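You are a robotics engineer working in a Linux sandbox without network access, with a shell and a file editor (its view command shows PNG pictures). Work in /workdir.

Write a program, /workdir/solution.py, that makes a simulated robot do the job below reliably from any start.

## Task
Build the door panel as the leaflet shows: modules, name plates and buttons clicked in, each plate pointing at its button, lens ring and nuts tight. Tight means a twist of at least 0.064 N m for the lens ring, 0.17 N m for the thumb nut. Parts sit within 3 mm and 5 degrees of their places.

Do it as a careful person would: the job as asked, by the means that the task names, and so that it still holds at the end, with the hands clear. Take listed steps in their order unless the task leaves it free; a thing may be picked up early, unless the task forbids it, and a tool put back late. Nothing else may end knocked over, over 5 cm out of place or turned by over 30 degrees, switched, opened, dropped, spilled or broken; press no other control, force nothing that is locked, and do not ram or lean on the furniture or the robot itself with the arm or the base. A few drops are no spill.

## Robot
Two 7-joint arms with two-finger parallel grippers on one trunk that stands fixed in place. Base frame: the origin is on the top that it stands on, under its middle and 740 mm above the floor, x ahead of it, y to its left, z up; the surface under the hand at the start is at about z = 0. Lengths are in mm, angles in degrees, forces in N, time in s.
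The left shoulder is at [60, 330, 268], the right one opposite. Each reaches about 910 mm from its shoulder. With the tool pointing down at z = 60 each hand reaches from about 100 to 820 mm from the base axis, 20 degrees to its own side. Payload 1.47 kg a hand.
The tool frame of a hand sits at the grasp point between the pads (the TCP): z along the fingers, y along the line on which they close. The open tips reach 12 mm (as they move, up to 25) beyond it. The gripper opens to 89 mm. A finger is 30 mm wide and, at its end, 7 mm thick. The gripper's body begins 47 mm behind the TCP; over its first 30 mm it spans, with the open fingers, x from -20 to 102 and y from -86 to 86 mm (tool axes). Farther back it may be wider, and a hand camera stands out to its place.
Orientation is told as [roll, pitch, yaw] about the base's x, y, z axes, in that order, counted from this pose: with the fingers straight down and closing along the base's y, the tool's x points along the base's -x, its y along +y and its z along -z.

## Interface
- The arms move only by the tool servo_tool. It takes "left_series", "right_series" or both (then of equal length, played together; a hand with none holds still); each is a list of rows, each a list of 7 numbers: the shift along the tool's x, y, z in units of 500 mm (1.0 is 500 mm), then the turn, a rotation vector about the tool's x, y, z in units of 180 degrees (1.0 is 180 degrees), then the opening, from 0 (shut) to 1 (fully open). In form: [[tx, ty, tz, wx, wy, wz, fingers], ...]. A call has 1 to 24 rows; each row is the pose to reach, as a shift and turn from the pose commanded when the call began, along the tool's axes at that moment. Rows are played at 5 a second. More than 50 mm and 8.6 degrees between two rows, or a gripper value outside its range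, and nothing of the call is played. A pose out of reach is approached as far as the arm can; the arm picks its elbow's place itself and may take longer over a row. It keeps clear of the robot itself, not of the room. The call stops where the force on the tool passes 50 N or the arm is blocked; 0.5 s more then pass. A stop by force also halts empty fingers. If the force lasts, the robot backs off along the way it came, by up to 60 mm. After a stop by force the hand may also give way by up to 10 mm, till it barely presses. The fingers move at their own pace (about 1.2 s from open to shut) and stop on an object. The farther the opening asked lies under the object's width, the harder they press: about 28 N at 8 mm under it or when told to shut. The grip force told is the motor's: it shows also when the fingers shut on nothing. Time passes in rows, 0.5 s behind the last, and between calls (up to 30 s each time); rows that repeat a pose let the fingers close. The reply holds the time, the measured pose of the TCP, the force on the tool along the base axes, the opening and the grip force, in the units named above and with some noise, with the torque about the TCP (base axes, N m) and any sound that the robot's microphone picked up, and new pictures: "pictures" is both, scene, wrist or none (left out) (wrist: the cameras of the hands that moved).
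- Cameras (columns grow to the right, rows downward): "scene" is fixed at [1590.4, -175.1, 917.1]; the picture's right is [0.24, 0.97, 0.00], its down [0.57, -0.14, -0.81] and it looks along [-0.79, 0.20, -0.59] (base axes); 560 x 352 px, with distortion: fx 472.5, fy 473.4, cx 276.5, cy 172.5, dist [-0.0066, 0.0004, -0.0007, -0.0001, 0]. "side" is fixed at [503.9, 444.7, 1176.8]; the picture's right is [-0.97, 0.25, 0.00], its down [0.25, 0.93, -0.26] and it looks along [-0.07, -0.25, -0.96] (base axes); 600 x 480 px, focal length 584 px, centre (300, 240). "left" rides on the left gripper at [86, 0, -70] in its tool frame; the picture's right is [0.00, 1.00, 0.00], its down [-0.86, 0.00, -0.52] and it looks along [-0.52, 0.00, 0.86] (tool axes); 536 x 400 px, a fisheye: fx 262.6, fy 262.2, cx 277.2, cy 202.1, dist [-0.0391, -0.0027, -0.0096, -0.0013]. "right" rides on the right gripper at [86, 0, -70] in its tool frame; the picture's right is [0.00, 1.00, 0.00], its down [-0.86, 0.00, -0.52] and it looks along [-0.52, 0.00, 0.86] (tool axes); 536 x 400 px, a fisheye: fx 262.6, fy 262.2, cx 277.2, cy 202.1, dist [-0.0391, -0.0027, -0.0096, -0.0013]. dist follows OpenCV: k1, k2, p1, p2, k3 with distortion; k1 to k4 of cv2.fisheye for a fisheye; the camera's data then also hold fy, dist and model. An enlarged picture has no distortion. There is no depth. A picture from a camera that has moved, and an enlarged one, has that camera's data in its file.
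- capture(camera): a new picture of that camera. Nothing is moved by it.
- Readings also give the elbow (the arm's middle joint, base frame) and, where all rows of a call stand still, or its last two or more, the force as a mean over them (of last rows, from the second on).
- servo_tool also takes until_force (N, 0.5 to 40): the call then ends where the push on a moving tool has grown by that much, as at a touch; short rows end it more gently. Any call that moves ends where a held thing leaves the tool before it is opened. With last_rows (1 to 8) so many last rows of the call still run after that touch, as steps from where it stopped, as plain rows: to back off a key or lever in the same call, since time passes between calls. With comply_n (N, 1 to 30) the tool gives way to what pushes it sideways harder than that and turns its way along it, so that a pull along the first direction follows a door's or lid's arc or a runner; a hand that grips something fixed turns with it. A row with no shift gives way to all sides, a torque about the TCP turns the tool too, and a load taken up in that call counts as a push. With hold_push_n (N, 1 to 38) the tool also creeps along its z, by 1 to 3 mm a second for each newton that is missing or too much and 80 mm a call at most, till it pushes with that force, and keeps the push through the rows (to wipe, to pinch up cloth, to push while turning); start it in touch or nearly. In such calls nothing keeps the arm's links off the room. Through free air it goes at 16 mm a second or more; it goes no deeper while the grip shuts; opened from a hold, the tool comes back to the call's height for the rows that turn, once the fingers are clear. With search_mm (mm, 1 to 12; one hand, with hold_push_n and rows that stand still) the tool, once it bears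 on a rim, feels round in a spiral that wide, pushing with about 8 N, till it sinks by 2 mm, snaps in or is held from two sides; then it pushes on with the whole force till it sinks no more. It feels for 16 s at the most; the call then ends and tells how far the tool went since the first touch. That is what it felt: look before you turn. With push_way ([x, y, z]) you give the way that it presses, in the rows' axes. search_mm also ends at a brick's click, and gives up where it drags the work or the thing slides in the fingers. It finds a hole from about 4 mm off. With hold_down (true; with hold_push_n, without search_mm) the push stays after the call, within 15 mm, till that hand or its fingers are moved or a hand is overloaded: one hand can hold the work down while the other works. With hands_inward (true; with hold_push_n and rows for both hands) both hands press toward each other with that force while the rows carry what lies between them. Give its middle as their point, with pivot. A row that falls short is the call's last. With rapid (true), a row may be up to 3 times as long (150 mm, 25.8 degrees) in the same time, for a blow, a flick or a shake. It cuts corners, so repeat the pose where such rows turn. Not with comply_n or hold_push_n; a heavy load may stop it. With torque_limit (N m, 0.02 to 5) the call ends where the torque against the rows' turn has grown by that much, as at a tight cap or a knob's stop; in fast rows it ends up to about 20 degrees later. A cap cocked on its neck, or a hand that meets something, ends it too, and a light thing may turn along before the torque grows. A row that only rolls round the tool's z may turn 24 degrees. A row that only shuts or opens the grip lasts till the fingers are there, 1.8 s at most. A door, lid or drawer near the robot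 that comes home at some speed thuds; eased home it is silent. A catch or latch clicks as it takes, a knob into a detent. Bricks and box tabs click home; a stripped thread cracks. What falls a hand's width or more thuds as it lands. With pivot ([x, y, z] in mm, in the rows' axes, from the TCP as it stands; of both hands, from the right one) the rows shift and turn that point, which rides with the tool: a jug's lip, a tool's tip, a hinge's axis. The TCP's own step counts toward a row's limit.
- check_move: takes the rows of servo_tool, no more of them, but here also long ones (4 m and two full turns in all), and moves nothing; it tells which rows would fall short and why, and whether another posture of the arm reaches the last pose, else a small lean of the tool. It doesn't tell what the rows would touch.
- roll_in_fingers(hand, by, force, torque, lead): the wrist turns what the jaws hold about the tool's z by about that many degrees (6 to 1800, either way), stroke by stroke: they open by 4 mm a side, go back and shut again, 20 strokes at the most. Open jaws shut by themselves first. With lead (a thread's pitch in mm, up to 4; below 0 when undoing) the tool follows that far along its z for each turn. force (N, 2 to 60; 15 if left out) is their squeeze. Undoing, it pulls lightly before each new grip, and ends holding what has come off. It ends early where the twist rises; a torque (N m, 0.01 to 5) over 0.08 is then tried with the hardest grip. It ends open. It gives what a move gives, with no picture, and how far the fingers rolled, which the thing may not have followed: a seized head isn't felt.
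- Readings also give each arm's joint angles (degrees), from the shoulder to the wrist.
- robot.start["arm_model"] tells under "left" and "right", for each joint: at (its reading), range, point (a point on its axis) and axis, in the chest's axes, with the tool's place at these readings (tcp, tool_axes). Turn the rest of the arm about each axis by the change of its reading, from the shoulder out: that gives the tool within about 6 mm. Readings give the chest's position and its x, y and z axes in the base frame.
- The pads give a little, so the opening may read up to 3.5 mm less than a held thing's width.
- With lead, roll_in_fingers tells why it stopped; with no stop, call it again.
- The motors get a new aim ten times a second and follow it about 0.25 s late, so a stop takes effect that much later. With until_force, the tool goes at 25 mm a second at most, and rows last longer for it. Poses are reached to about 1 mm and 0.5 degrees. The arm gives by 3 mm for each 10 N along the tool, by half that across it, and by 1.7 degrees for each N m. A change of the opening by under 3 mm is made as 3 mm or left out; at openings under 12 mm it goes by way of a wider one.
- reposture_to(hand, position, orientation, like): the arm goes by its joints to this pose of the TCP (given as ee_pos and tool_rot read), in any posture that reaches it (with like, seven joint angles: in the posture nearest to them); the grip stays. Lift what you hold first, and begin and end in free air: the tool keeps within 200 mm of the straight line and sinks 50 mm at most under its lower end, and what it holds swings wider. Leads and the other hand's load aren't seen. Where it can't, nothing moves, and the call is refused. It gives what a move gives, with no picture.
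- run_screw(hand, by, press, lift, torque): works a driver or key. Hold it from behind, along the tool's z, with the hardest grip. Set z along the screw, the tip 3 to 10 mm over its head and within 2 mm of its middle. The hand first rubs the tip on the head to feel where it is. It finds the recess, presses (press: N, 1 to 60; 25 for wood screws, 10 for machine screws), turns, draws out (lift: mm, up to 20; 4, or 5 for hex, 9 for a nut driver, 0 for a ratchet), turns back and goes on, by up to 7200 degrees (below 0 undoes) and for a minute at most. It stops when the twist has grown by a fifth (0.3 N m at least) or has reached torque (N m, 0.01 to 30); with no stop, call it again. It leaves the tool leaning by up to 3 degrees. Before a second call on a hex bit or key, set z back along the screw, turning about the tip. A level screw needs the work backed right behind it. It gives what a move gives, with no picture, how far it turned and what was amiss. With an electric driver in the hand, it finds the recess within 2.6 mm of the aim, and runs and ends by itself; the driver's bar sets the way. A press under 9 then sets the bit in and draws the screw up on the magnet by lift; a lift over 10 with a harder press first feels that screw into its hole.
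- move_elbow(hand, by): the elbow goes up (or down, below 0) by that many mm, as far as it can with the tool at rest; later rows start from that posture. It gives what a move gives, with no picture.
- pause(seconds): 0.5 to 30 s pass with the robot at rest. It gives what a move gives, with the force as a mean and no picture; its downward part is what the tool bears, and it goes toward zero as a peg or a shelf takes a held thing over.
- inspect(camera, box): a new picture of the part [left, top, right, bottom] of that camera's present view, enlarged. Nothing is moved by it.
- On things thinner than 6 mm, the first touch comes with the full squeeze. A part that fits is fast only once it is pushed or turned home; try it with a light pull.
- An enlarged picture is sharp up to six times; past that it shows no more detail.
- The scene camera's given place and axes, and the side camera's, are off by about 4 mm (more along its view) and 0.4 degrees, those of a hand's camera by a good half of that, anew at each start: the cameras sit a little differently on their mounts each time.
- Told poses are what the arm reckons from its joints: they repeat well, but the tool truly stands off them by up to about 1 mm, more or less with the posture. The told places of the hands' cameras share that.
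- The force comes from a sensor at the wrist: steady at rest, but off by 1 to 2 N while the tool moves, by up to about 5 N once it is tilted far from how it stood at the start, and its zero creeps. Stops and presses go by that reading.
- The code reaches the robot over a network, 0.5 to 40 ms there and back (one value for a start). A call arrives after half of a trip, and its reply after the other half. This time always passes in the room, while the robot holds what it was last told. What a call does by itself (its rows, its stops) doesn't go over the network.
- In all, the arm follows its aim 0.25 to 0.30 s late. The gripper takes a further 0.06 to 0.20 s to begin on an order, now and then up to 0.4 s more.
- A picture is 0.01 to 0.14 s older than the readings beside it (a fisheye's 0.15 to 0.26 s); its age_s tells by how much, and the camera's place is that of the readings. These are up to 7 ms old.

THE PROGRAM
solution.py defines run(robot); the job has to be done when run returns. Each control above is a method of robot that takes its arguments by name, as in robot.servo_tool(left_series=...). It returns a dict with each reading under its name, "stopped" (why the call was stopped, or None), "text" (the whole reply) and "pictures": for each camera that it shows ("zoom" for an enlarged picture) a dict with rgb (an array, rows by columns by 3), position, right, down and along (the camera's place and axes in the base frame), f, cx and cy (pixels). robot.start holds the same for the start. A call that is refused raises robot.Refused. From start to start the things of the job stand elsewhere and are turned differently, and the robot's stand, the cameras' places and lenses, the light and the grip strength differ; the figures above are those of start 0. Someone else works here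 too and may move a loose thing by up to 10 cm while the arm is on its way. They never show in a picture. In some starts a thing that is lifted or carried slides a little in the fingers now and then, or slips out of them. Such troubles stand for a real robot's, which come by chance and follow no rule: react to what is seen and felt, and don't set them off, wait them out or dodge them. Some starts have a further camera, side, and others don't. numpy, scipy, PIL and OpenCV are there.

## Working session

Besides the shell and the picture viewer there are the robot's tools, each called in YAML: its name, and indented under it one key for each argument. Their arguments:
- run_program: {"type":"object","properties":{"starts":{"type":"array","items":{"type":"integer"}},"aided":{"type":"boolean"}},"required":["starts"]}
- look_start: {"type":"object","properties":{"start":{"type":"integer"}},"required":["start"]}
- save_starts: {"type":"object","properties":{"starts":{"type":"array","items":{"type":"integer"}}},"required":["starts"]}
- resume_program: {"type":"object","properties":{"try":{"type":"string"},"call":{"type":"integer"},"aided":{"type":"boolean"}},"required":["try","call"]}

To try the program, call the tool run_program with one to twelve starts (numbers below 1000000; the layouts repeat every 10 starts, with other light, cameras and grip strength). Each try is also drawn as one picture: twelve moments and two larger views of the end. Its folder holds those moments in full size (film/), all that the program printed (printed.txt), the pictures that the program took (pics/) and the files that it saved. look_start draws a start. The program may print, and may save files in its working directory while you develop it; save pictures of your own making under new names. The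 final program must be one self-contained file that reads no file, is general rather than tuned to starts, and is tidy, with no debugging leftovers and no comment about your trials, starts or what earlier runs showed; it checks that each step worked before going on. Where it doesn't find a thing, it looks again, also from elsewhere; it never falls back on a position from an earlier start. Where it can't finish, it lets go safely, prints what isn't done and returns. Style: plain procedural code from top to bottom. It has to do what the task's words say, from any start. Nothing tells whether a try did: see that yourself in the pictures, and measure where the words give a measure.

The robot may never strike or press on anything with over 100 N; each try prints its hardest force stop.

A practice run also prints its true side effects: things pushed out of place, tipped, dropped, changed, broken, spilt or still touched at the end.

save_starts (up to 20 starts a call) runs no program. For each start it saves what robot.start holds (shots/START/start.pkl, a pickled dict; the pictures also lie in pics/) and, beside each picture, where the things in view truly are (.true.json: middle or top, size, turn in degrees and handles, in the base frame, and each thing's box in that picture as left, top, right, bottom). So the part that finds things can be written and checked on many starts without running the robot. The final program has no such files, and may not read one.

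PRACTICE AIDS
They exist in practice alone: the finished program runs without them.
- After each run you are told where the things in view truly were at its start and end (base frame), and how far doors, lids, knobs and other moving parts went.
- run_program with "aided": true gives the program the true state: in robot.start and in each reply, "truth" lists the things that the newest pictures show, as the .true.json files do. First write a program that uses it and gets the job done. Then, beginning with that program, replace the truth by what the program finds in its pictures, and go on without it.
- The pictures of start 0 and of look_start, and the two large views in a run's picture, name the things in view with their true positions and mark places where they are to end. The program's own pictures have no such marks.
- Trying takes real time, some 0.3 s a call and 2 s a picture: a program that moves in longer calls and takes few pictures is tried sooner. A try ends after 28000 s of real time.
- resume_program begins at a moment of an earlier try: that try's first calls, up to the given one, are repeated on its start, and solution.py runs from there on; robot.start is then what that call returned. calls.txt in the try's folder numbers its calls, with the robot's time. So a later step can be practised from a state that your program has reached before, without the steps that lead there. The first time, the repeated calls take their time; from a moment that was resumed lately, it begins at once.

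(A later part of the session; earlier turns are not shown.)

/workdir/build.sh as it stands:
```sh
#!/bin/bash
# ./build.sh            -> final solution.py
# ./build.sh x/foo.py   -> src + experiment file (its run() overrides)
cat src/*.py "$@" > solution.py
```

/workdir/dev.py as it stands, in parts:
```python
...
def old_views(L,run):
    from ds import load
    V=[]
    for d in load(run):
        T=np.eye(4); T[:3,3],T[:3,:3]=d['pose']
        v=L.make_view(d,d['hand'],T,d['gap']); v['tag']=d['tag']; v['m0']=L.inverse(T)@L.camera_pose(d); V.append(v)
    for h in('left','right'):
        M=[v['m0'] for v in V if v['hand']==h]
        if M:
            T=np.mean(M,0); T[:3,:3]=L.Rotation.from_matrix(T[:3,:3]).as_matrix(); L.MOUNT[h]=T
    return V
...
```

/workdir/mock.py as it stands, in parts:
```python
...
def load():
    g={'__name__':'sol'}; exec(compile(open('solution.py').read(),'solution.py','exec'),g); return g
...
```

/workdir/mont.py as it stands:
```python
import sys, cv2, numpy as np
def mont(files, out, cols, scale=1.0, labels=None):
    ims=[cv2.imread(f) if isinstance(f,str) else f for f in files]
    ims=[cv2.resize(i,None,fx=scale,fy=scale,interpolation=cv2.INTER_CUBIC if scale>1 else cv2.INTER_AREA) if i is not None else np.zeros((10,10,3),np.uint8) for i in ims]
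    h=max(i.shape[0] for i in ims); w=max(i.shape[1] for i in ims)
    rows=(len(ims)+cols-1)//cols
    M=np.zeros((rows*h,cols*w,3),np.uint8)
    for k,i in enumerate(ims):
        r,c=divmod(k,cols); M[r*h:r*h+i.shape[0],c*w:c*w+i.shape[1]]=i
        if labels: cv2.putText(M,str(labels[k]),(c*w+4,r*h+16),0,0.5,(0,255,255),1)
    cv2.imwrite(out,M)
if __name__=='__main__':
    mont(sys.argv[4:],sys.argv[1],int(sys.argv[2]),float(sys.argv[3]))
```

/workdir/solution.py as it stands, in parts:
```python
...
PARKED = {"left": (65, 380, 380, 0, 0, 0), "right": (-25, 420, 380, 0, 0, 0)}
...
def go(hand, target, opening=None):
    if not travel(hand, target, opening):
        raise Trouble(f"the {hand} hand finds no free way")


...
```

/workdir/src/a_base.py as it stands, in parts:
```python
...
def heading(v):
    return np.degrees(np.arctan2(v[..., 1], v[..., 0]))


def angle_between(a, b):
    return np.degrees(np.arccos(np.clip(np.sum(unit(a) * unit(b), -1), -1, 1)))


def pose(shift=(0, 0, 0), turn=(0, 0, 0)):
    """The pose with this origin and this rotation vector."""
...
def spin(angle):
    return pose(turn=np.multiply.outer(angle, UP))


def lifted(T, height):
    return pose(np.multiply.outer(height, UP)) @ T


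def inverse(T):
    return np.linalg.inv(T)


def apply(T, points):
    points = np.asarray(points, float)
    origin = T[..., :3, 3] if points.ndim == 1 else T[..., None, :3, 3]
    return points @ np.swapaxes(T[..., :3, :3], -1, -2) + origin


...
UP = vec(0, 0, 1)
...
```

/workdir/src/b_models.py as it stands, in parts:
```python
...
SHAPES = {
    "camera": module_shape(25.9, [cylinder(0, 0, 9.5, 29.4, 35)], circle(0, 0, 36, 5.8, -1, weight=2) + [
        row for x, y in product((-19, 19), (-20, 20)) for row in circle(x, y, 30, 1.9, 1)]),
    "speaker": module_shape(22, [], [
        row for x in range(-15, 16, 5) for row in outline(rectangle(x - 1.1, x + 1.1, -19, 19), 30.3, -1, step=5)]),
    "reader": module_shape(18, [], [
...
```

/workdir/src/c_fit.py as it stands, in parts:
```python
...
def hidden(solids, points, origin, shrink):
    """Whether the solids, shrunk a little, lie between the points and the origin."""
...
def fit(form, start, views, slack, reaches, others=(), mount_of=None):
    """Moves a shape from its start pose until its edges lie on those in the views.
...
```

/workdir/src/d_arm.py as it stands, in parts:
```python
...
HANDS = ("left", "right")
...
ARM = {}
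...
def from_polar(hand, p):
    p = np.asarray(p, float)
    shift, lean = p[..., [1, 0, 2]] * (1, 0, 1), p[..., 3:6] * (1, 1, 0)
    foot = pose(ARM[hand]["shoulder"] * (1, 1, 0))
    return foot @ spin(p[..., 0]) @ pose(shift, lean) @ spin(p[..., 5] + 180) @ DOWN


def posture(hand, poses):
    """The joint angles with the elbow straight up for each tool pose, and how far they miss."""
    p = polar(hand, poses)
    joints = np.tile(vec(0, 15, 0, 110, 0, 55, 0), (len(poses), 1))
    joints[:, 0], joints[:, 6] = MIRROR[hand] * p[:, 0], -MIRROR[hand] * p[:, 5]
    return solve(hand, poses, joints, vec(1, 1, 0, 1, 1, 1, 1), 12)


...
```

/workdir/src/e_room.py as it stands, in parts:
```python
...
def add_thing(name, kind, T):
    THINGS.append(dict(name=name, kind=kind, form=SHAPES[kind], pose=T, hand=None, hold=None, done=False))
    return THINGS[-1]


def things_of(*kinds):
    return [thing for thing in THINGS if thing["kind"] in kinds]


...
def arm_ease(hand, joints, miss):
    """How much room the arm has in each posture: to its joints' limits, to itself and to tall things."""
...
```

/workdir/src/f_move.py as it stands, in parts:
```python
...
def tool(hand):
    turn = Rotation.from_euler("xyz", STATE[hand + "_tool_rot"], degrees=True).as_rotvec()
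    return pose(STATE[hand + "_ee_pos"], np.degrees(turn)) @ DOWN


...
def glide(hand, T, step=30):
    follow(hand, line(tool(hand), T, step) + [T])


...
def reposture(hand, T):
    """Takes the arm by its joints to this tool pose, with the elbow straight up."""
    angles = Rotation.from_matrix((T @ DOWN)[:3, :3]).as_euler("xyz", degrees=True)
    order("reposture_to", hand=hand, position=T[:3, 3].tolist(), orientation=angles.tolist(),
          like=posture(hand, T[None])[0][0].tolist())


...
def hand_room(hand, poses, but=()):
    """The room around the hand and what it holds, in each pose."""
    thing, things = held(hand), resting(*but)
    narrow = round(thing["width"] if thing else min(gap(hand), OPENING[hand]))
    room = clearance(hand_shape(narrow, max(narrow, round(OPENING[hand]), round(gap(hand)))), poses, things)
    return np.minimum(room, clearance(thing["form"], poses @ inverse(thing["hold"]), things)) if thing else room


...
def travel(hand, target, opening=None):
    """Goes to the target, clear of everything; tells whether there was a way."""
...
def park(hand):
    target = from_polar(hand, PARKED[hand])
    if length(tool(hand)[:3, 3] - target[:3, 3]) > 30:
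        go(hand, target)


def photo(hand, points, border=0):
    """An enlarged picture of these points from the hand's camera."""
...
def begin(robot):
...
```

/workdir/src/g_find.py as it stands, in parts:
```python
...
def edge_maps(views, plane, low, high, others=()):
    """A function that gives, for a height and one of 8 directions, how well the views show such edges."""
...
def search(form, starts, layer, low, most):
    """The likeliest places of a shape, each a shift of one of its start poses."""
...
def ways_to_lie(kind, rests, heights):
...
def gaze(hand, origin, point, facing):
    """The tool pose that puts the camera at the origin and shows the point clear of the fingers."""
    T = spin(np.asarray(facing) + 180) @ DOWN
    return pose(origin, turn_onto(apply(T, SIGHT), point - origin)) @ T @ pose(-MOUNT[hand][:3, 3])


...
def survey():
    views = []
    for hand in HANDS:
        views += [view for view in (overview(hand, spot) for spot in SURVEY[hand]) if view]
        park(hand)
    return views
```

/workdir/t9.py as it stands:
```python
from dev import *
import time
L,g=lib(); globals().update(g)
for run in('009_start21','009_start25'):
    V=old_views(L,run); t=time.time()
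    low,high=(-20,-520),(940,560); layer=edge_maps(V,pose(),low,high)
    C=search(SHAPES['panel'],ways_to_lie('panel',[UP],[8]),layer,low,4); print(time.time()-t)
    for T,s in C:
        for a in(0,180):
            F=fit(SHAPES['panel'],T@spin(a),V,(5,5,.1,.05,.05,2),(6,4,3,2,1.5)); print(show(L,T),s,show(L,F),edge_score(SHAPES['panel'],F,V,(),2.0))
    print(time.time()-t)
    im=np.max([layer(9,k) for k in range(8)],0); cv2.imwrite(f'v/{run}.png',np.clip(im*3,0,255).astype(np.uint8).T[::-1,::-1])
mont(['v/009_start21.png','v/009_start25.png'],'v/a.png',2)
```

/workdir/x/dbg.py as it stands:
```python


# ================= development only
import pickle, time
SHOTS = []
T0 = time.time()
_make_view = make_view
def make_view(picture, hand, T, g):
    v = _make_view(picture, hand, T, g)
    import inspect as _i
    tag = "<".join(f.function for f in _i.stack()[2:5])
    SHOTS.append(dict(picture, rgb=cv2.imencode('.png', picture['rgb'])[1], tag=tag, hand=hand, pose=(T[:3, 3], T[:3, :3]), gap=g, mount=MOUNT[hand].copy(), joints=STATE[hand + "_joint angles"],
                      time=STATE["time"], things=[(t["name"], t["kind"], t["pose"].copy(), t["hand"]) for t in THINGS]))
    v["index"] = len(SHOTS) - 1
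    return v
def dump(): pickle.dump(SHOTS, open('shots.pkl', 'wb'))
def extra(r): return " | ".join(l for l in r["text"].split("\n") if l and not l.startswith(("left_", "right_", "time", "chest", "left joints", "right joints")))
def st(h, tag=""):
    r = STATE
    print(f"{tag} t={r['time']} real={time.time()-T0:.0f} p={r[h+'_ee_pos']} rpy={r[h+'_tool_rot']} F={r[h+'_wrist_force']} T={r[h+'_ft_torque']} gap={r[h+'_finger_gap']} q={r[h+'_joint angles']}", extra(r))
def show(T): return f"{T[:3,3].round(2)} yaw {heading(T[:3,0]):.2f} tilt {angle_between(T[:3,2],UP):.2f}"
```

View /workdir/v/a.png

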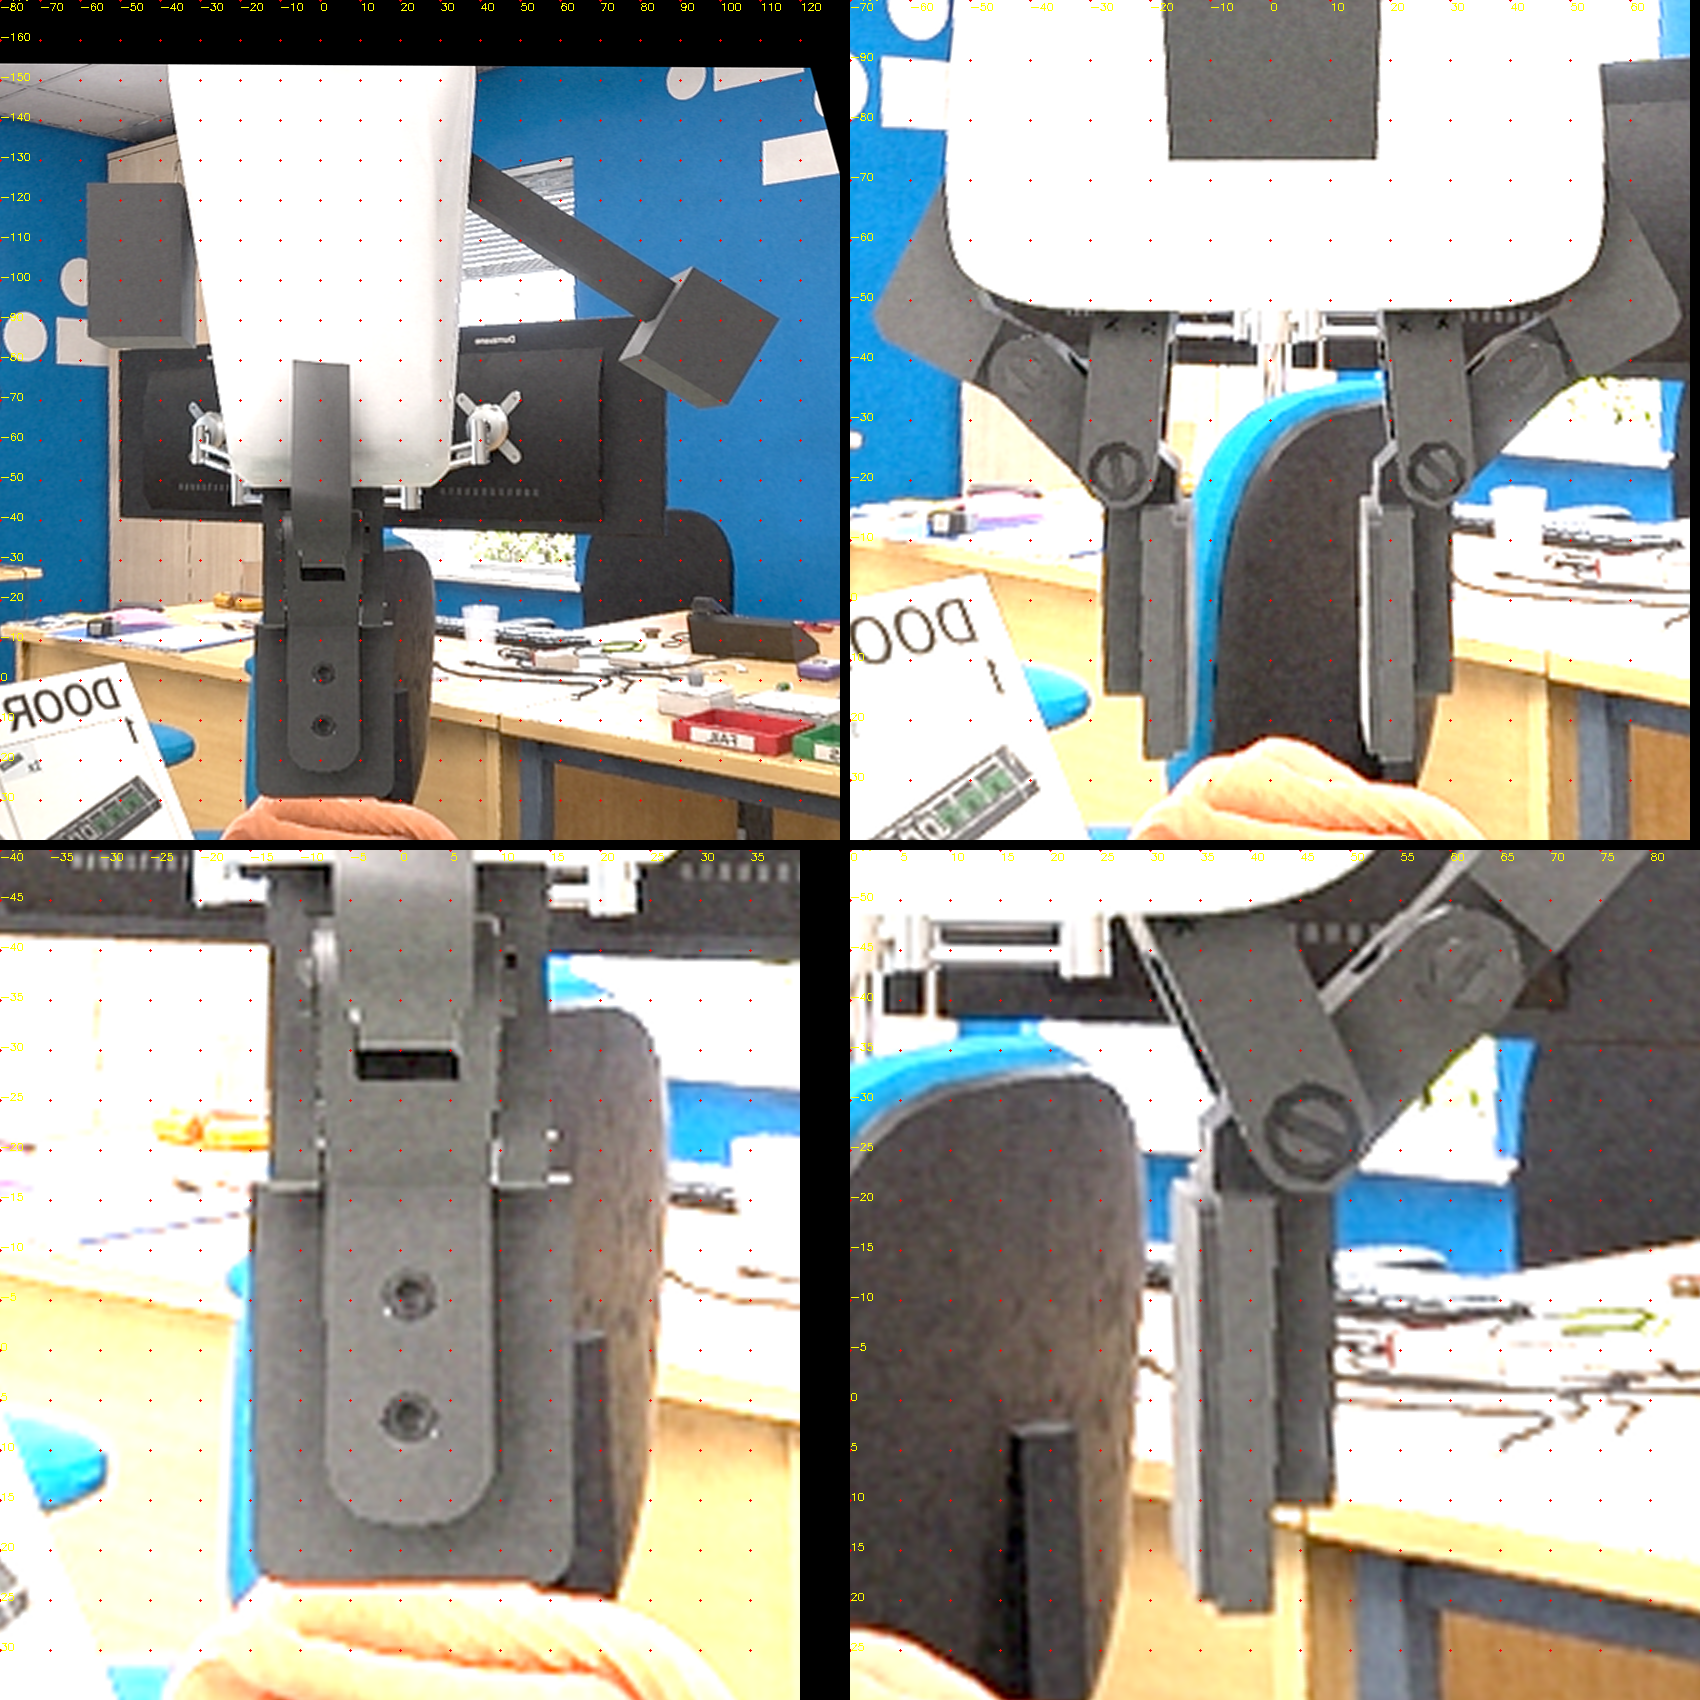

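```bash
cd /workdir && sed -i "s/L.inverse(T)@L.camera_pose(d)/L.inverse(T)@L.pose_of_axes(*(d[k] for k in('right','down','along','position')))/" dev.py && python3 t9.py
```

```text
5.005744218826294
[427.  -1.   8.] yaw 134.62 tilt 0.00 0.33723402 [427.93  -1.04   8.02] yaw 135.20 tilt 0.00 0.4375278772777821
[427.  -1.   8.] yaw 134.62 tilt 0.00 0.33723402 [ 4.2754e+02 -2.5000e-01  8.0100e+00] yaw -45.04 tilt 0.00 0.25162001078166407
[ 215.5 -125.5    8. ] yaw 130.08 tilt 0.00 0.13439716 [ 215.83 -128.41    8.  ] yaw 129.46 tilt 0.00 0.21040499803392654
[ 215.5 -125.5    8. ] yaw 130.08 tilt 0.00 0.13439716 [ 214.82 -126.74    8.  ] yaw -50.55 tilt 0.00 0.19133922764639144
[ 271.  -188.5    8. ] yaw 131.60 tilt 0.00 0.13218084 [ 269.6  -188.96    8.  ] yaw 130.88 tilt 0.00 0.18982441607838305
[ 271.  -188.5    8. ] yaw 131.60 tilt 0.00 0.13218084 [ 270.32 -189.27    8.  ] yaw -49.04 tilt 0.00 0.16563815703585294
[302.5  78.5   8. ] yaw -46.89 tilt 0.00 0.1309397 [302.55  77.19   8.01] yaw -46.33 tilt 0.00 0.2280871144848365
[302.5  78.5   8. ] yaw -46.89 tilt 0.00 0.1309397 [302.17  79.77   8.  ] yaw 132.54 tilt 0.00 0.052567738587471935
6.397575616836548
4.582484722137451
[425.5   2.    8. ] yaw 134.62 tilt 0.00 0.3055851 [426.03   1.08   8.  ] yaw 135.14 tilt 0.00 0.4018145662109446
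[425.5   2.    8. ] yaw 134.62 tilt 0.00 0.3055851 [426.2    1.03   8.  ] yaw -44.93 tilt 0.00 0.21570515869757798
[ 527.5 -299.5    8. ] yaw -9.08 tilt 0.00 0.14840426 [ 527.35 -298.12    8.  ] yaw -9.10 tilt 0.00 0.10864776395892653
[ 527.5 -299.5    8. ] yaw -9.08 tilt 0.00 0.14840426 [ 528.18 -298.56    8.  ] yaw 171.27 tilt 0.00 0.12152529861485675
[ 427. -283.    8.] yaw -9.08 tilt 0.00 0.14140071 [ 428.1  -281.89    8.  ] yaw -8.95 tilt 0.00 0.10730880092818595
[ 427. -283.    8.] yaw -9.08 tilt 0.00 0.14140071 [ 428.03 -283.26    8.  ] yaw 171.47 tilt 0.00 0.12765750035220896
[298.  77.   8.] yaw -43.87 tilt 0.00 0.12624113 [298.64  77.34   8.  ] yaw -44.19 tilt 0.00 0.2310196528068738
[298.  77.   8.] yaw -43.87 tilt 0.00 0.12624113 [298.03  75.94   8.  ] yaw 134.85 tilt 0.00 0.0597486524710024
6.03853440284729
```

```bash
cd /workdir && cat >> src/g_find.py <<'E'


def look(hand, point, radius, facing, earlier=(), opening=None):
    """A close view of a point, facing about that way, and not from where the earlier cameras stood."""
    ways = np.array([apply(spin(a) @ pose(turn=(0, slant, 0)), UP) for slant in (13, 28, 42) for a in range(0, 360, 30)])
    ways, turns = np.tile(ways, (12, 1)), np.repeat(np.arange(-180, 180, 30), len(ways))
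    origins = point + max(190, 2.1 * radius) * spin(facing)[:3, :3].dot(ways.T).T
    poses = gaze(hand, origins, point, facing + turns)
    ease = arm_ease(hand, *posture(hand, poses))
    cost = np.abs(turns) / 50 + angle_between(poses[:, :3, 2], -UP) / 20 + np.maximum(12 - ease, 0) / 6
    for origin in earlier:
        cost += np.maximum(26 - angle_between(origins - point, origin - point), 0) / 4
    for thing in things_of("leaflet", "trunk", "column"):
        back = inverse(thing["pose"])
        cost += 10 * hidden(thing["form"]["solids"], apply(back, origins), apply(back, point), -10)
    poses = poses[[k for k in np.argsort(cost)[:60] if ease[k] > 2]]
    for T in poses[hand_room(hand, poses) > 15][:6]:
        if travel(hand, T, opening):
            return photo(hand, [point], radius)
    return None
E
cat > x/e13.py <<'E'

def run(robot):
    begin(robot)
    for h in HANDS:
        glide(h, lifted(tool(h), 400 - tool(h)[2, 3]))
    for h in HANDS:
        reposture(h, from_polar(h, PARKED[h])); st(h, "parked")
    V = survey(); st("right", "surveyed %d" % len(V))
    low, high = (-20, -520), (940, 560)
    T, s = search(SHAPES["panel"], ways_to_lie("panel", [UP], [8]), edge_maps(V, pose(), low, high), low, 1)[0]
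    P = fit(SHAPES["panel"], T, V, (5, 5, .1, .05, .05, 2), (6, 4, 3, 2, 1.5)); print(show(P), s)
    add_thing("panel", "panel", P)
    add_thing("tall", "column", pose((3000, 0, 0)))
    for h in HANDS:
        for x, turn in ((-70, -80), (-90, 0), (90, 0), (70, 80)):
            p = apply(P, (x, 0, 30)); f = heading(p - ARM[h]["shoulder"]) + turn
            if go(h, gaze(h, p + apply(spin(f), (100, 0, 400)), p, f)) is None: photo(h, [p], 120)
        park(h)
    st("right", "end")
    dump()
E
./build.sh x/dbg.py x/e13.py; sed -i 's/    T, s = search(SHAPES\["panel"\], ways_to_lie("panel", \[UP\], \[8\]), edge_maps(V, pose(), low, high), low, 1)\[0\]/    T, s = (search(SHAPES["panel"], ways_to_lie("panel", [UP], [8]), edge_maps(V, pose(), low, high), low, 1) + [(pose((425, 0, 8), (0, 0, 135)), 0)])[0]/' x/e13.py; ./build.sh x/dbg.py x/e13.py; time python3 mock.py 9 2>&1 | cut -c1-200; python3 -c "
import pickle
for d in pickle.load(open('shots.pkl','rb')): print(d['hand'],d['pose'][0].round(),d['joints'],round(d['f']))"; rm shots.pkl
```

```text
parked t=5.0 real=0 p=[220.3, 674.3, 380.0] rpy=[0.0, -0.0, -115.0] F=[0, 0, 0] T=[0, 0, 0] gap=88.8 q=[-65.0, -18.1, 0.0, 110.4, -0.0, 87.7, -0.0] 
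parked t=7.0 real=0 p=[436.2, -277.2, 400.0] rpy=[0.0, 0.0, -172.0] F=[0, 0, 0] T=[0, 0, 0] gap=88.8 q=[8.0, -17.3, 0.0, 106.4, -0.0, 91.0, -0.0] 
surveyed 16 t=49.2 real=1 p=[436.2, -277.1, 400.1] rpy=[0.0, 0.0, -172.0] F=[0, 0, 0] T=[0, 0, 0] gap=88.8 q=[10.4, -17.4, -1.9, 106.4, -0.6, 91.0, 0.5] 
[425.   0.   8.] yaw 135.00 tilt 0.00 0
end t=89.1 real=6 p=[436.2, -277.2, 399.9] rpy=[-0.0, 0.0, -172.0] F=[0, 0, 0] T=[0, 0, 0] gap=88.8 q=[15.0, -17.4, -5.6, 106.4, -1.7, 91.0, 1.6] 
89.10000000000048 92
left [194. 536. 411.] [-61.6, -35.2, 2.8, 116.6, 1.4, 105.8, -2.0] 499
left [312. 329. 401.] [-37.5, -44.4, 20.4, 121.4, 13.9, 102.0, -19.9] 499
left [325. 241. 382.] [8.7, -48.9, 5.5, 134.0, 5.5, 81.8, -5.8] 499
left [439. 131. 382.] [11.0, -20.3, 13.5, 115.2, 5.7, 71.8, -4.6] 499
left [290.  -5. 382.] [24.4, -26.7, 23.5, 118.5, 12.8, 73.6, -10.7] 499
left [192.  96. 384.] [57.9, -48.7, 1.4, 132.9, 1.3, 85.0, -1.3] 499
left [145.  95. 406.] [61.7, -37.7, 1.8, 119.7, 6.2, 102.4, -2.7] 499
left [210. 141. 418.] [55.2, -32.0, -2.4, 113.0, -0.9, 110.3, 1.9] 499
right [390. -26. 382.] [23.3, -16.5, 16.2, 111.6, 5.5, 71.3, -4.4] 499
right [540. -51. 380.] [36.5, 3.4, -6.6, 92.6, 0.5, 69.1, -0.3] 499
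right [ 602. -166.  373.] [29.9, 0.4, -13.1, 99.9, 0.1, 58.3, -0.1] 499
right [ 632. -255.  368.] [25.8, -1.7, -17.2, 106.2, -4.5, 47.8, 2.0] 499
right [ 602. -284.  390.] [10.5, 5.0, 2.1, 88.8, -18.8, 77.2, 3.1] 499
right [ 491. -276.  383.] [9.3, -18.5, -0.2, 114.1, -4.0, 71.6, 1.0] 499
right [ 388. -196.  382.] [16.6, -34.0, 3.9, 125.9, 2.7, 75.1, -2.6] 499
right [ 282. -195.  393.] [21.1, -44.2, 5.7, 127.0, 4.4, 92.7, -5.7] 499
left [467. -60. 369.] [9.1, 27.5, 52.9, 66.9, -22.7, 95.7, -66.0] 850
left [497. -73. 369.] [48.5, 31.0, -10.7, 51.4, 5.5, 99.1, -2.4] 850
left [370.  55. 369.] [53.9, -11.2, -10.9, 105.3, -2.1, 86.8, 1.9] 850
left [386.  57. 369.] [46.9, -9.7, -6.7, 104.2, -0.1, 85.7, 78.7] 850
right [484. -59. 369.] [18.3, 6.0, 14.9, 86.7, -0.5, 87.6, 79.1] 850
right [500. -57. 369.] [15.1, 10.5, 19.3, 81.2, -3.4, 89.9, 2.3] 850
right [370.  74. 369.] [43.6, 8.2, 10.0, 83.7, -1.4, 89.3, 1.0] 850
right [367.  60. 369.] [39.9, 4.6, 13.2, 88.4, -2.1, 87.4, -77.1] 850
real	0m6.448s
user	0m6.228s
sys	0m0.449s
```

```bash
cd /workdir && ls && wc -l src/*.py x/*.py *.py
```

```text
ba0.py
build.sh
cal7.npy
dev.py
ds.py
e1.py
e2.py
e3.py
e4.py
e5.py
e6.py
kin.py
layouts.json
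mk.sh
mk2.sh
mock.py
mont.py
mounts.pkl
mounts2.pkl
o2.py
old
ortho.py
pics
runs
shots
solution.py
src
start0
t1.py
t2.py
t3.py
t4.py
t5.py
t6.py
t7.py
t8.py
t9.py
tri.py
truth.py
tune.py
v
x
xlib.py
    95 src/a_base.py
   172 src/b_models.py
   159 src/c_fit.py
    79 src/d_arm.py
    59 src/e_room.py
   206 src/f_move.py
   124 src/g_find.py
    21 x/dbg.py
    56 x/e10.py
    24 x/e11.py
    30 x/e12.py
    20 x/e13.py
    37 x/e7.py
    31 x/e8.py
    33 x/e9.py
   147 x/m0.py
    38 ba0.py
    29 dev.py
     7 ds.py
    13 e1.py
    18 e2.py
    10 e3.py
    24 e4.py
    25 e5.py
    14 e6.py
    34 kin.py
    40 mock.py
    13 mont.py
     7 o2.py
    18 ortho.py
   935 solution.py
    16 t1.py
    24 t2.py
    49 t3.py
    25 t4.py
    21 t5.py
    10 t6.py
    14 t7.py
    19 t8.py
    13 t9.py
    15 tri.py
    13 truth.py
    41 tune.py
    94 xlib.py
  2872 total
```

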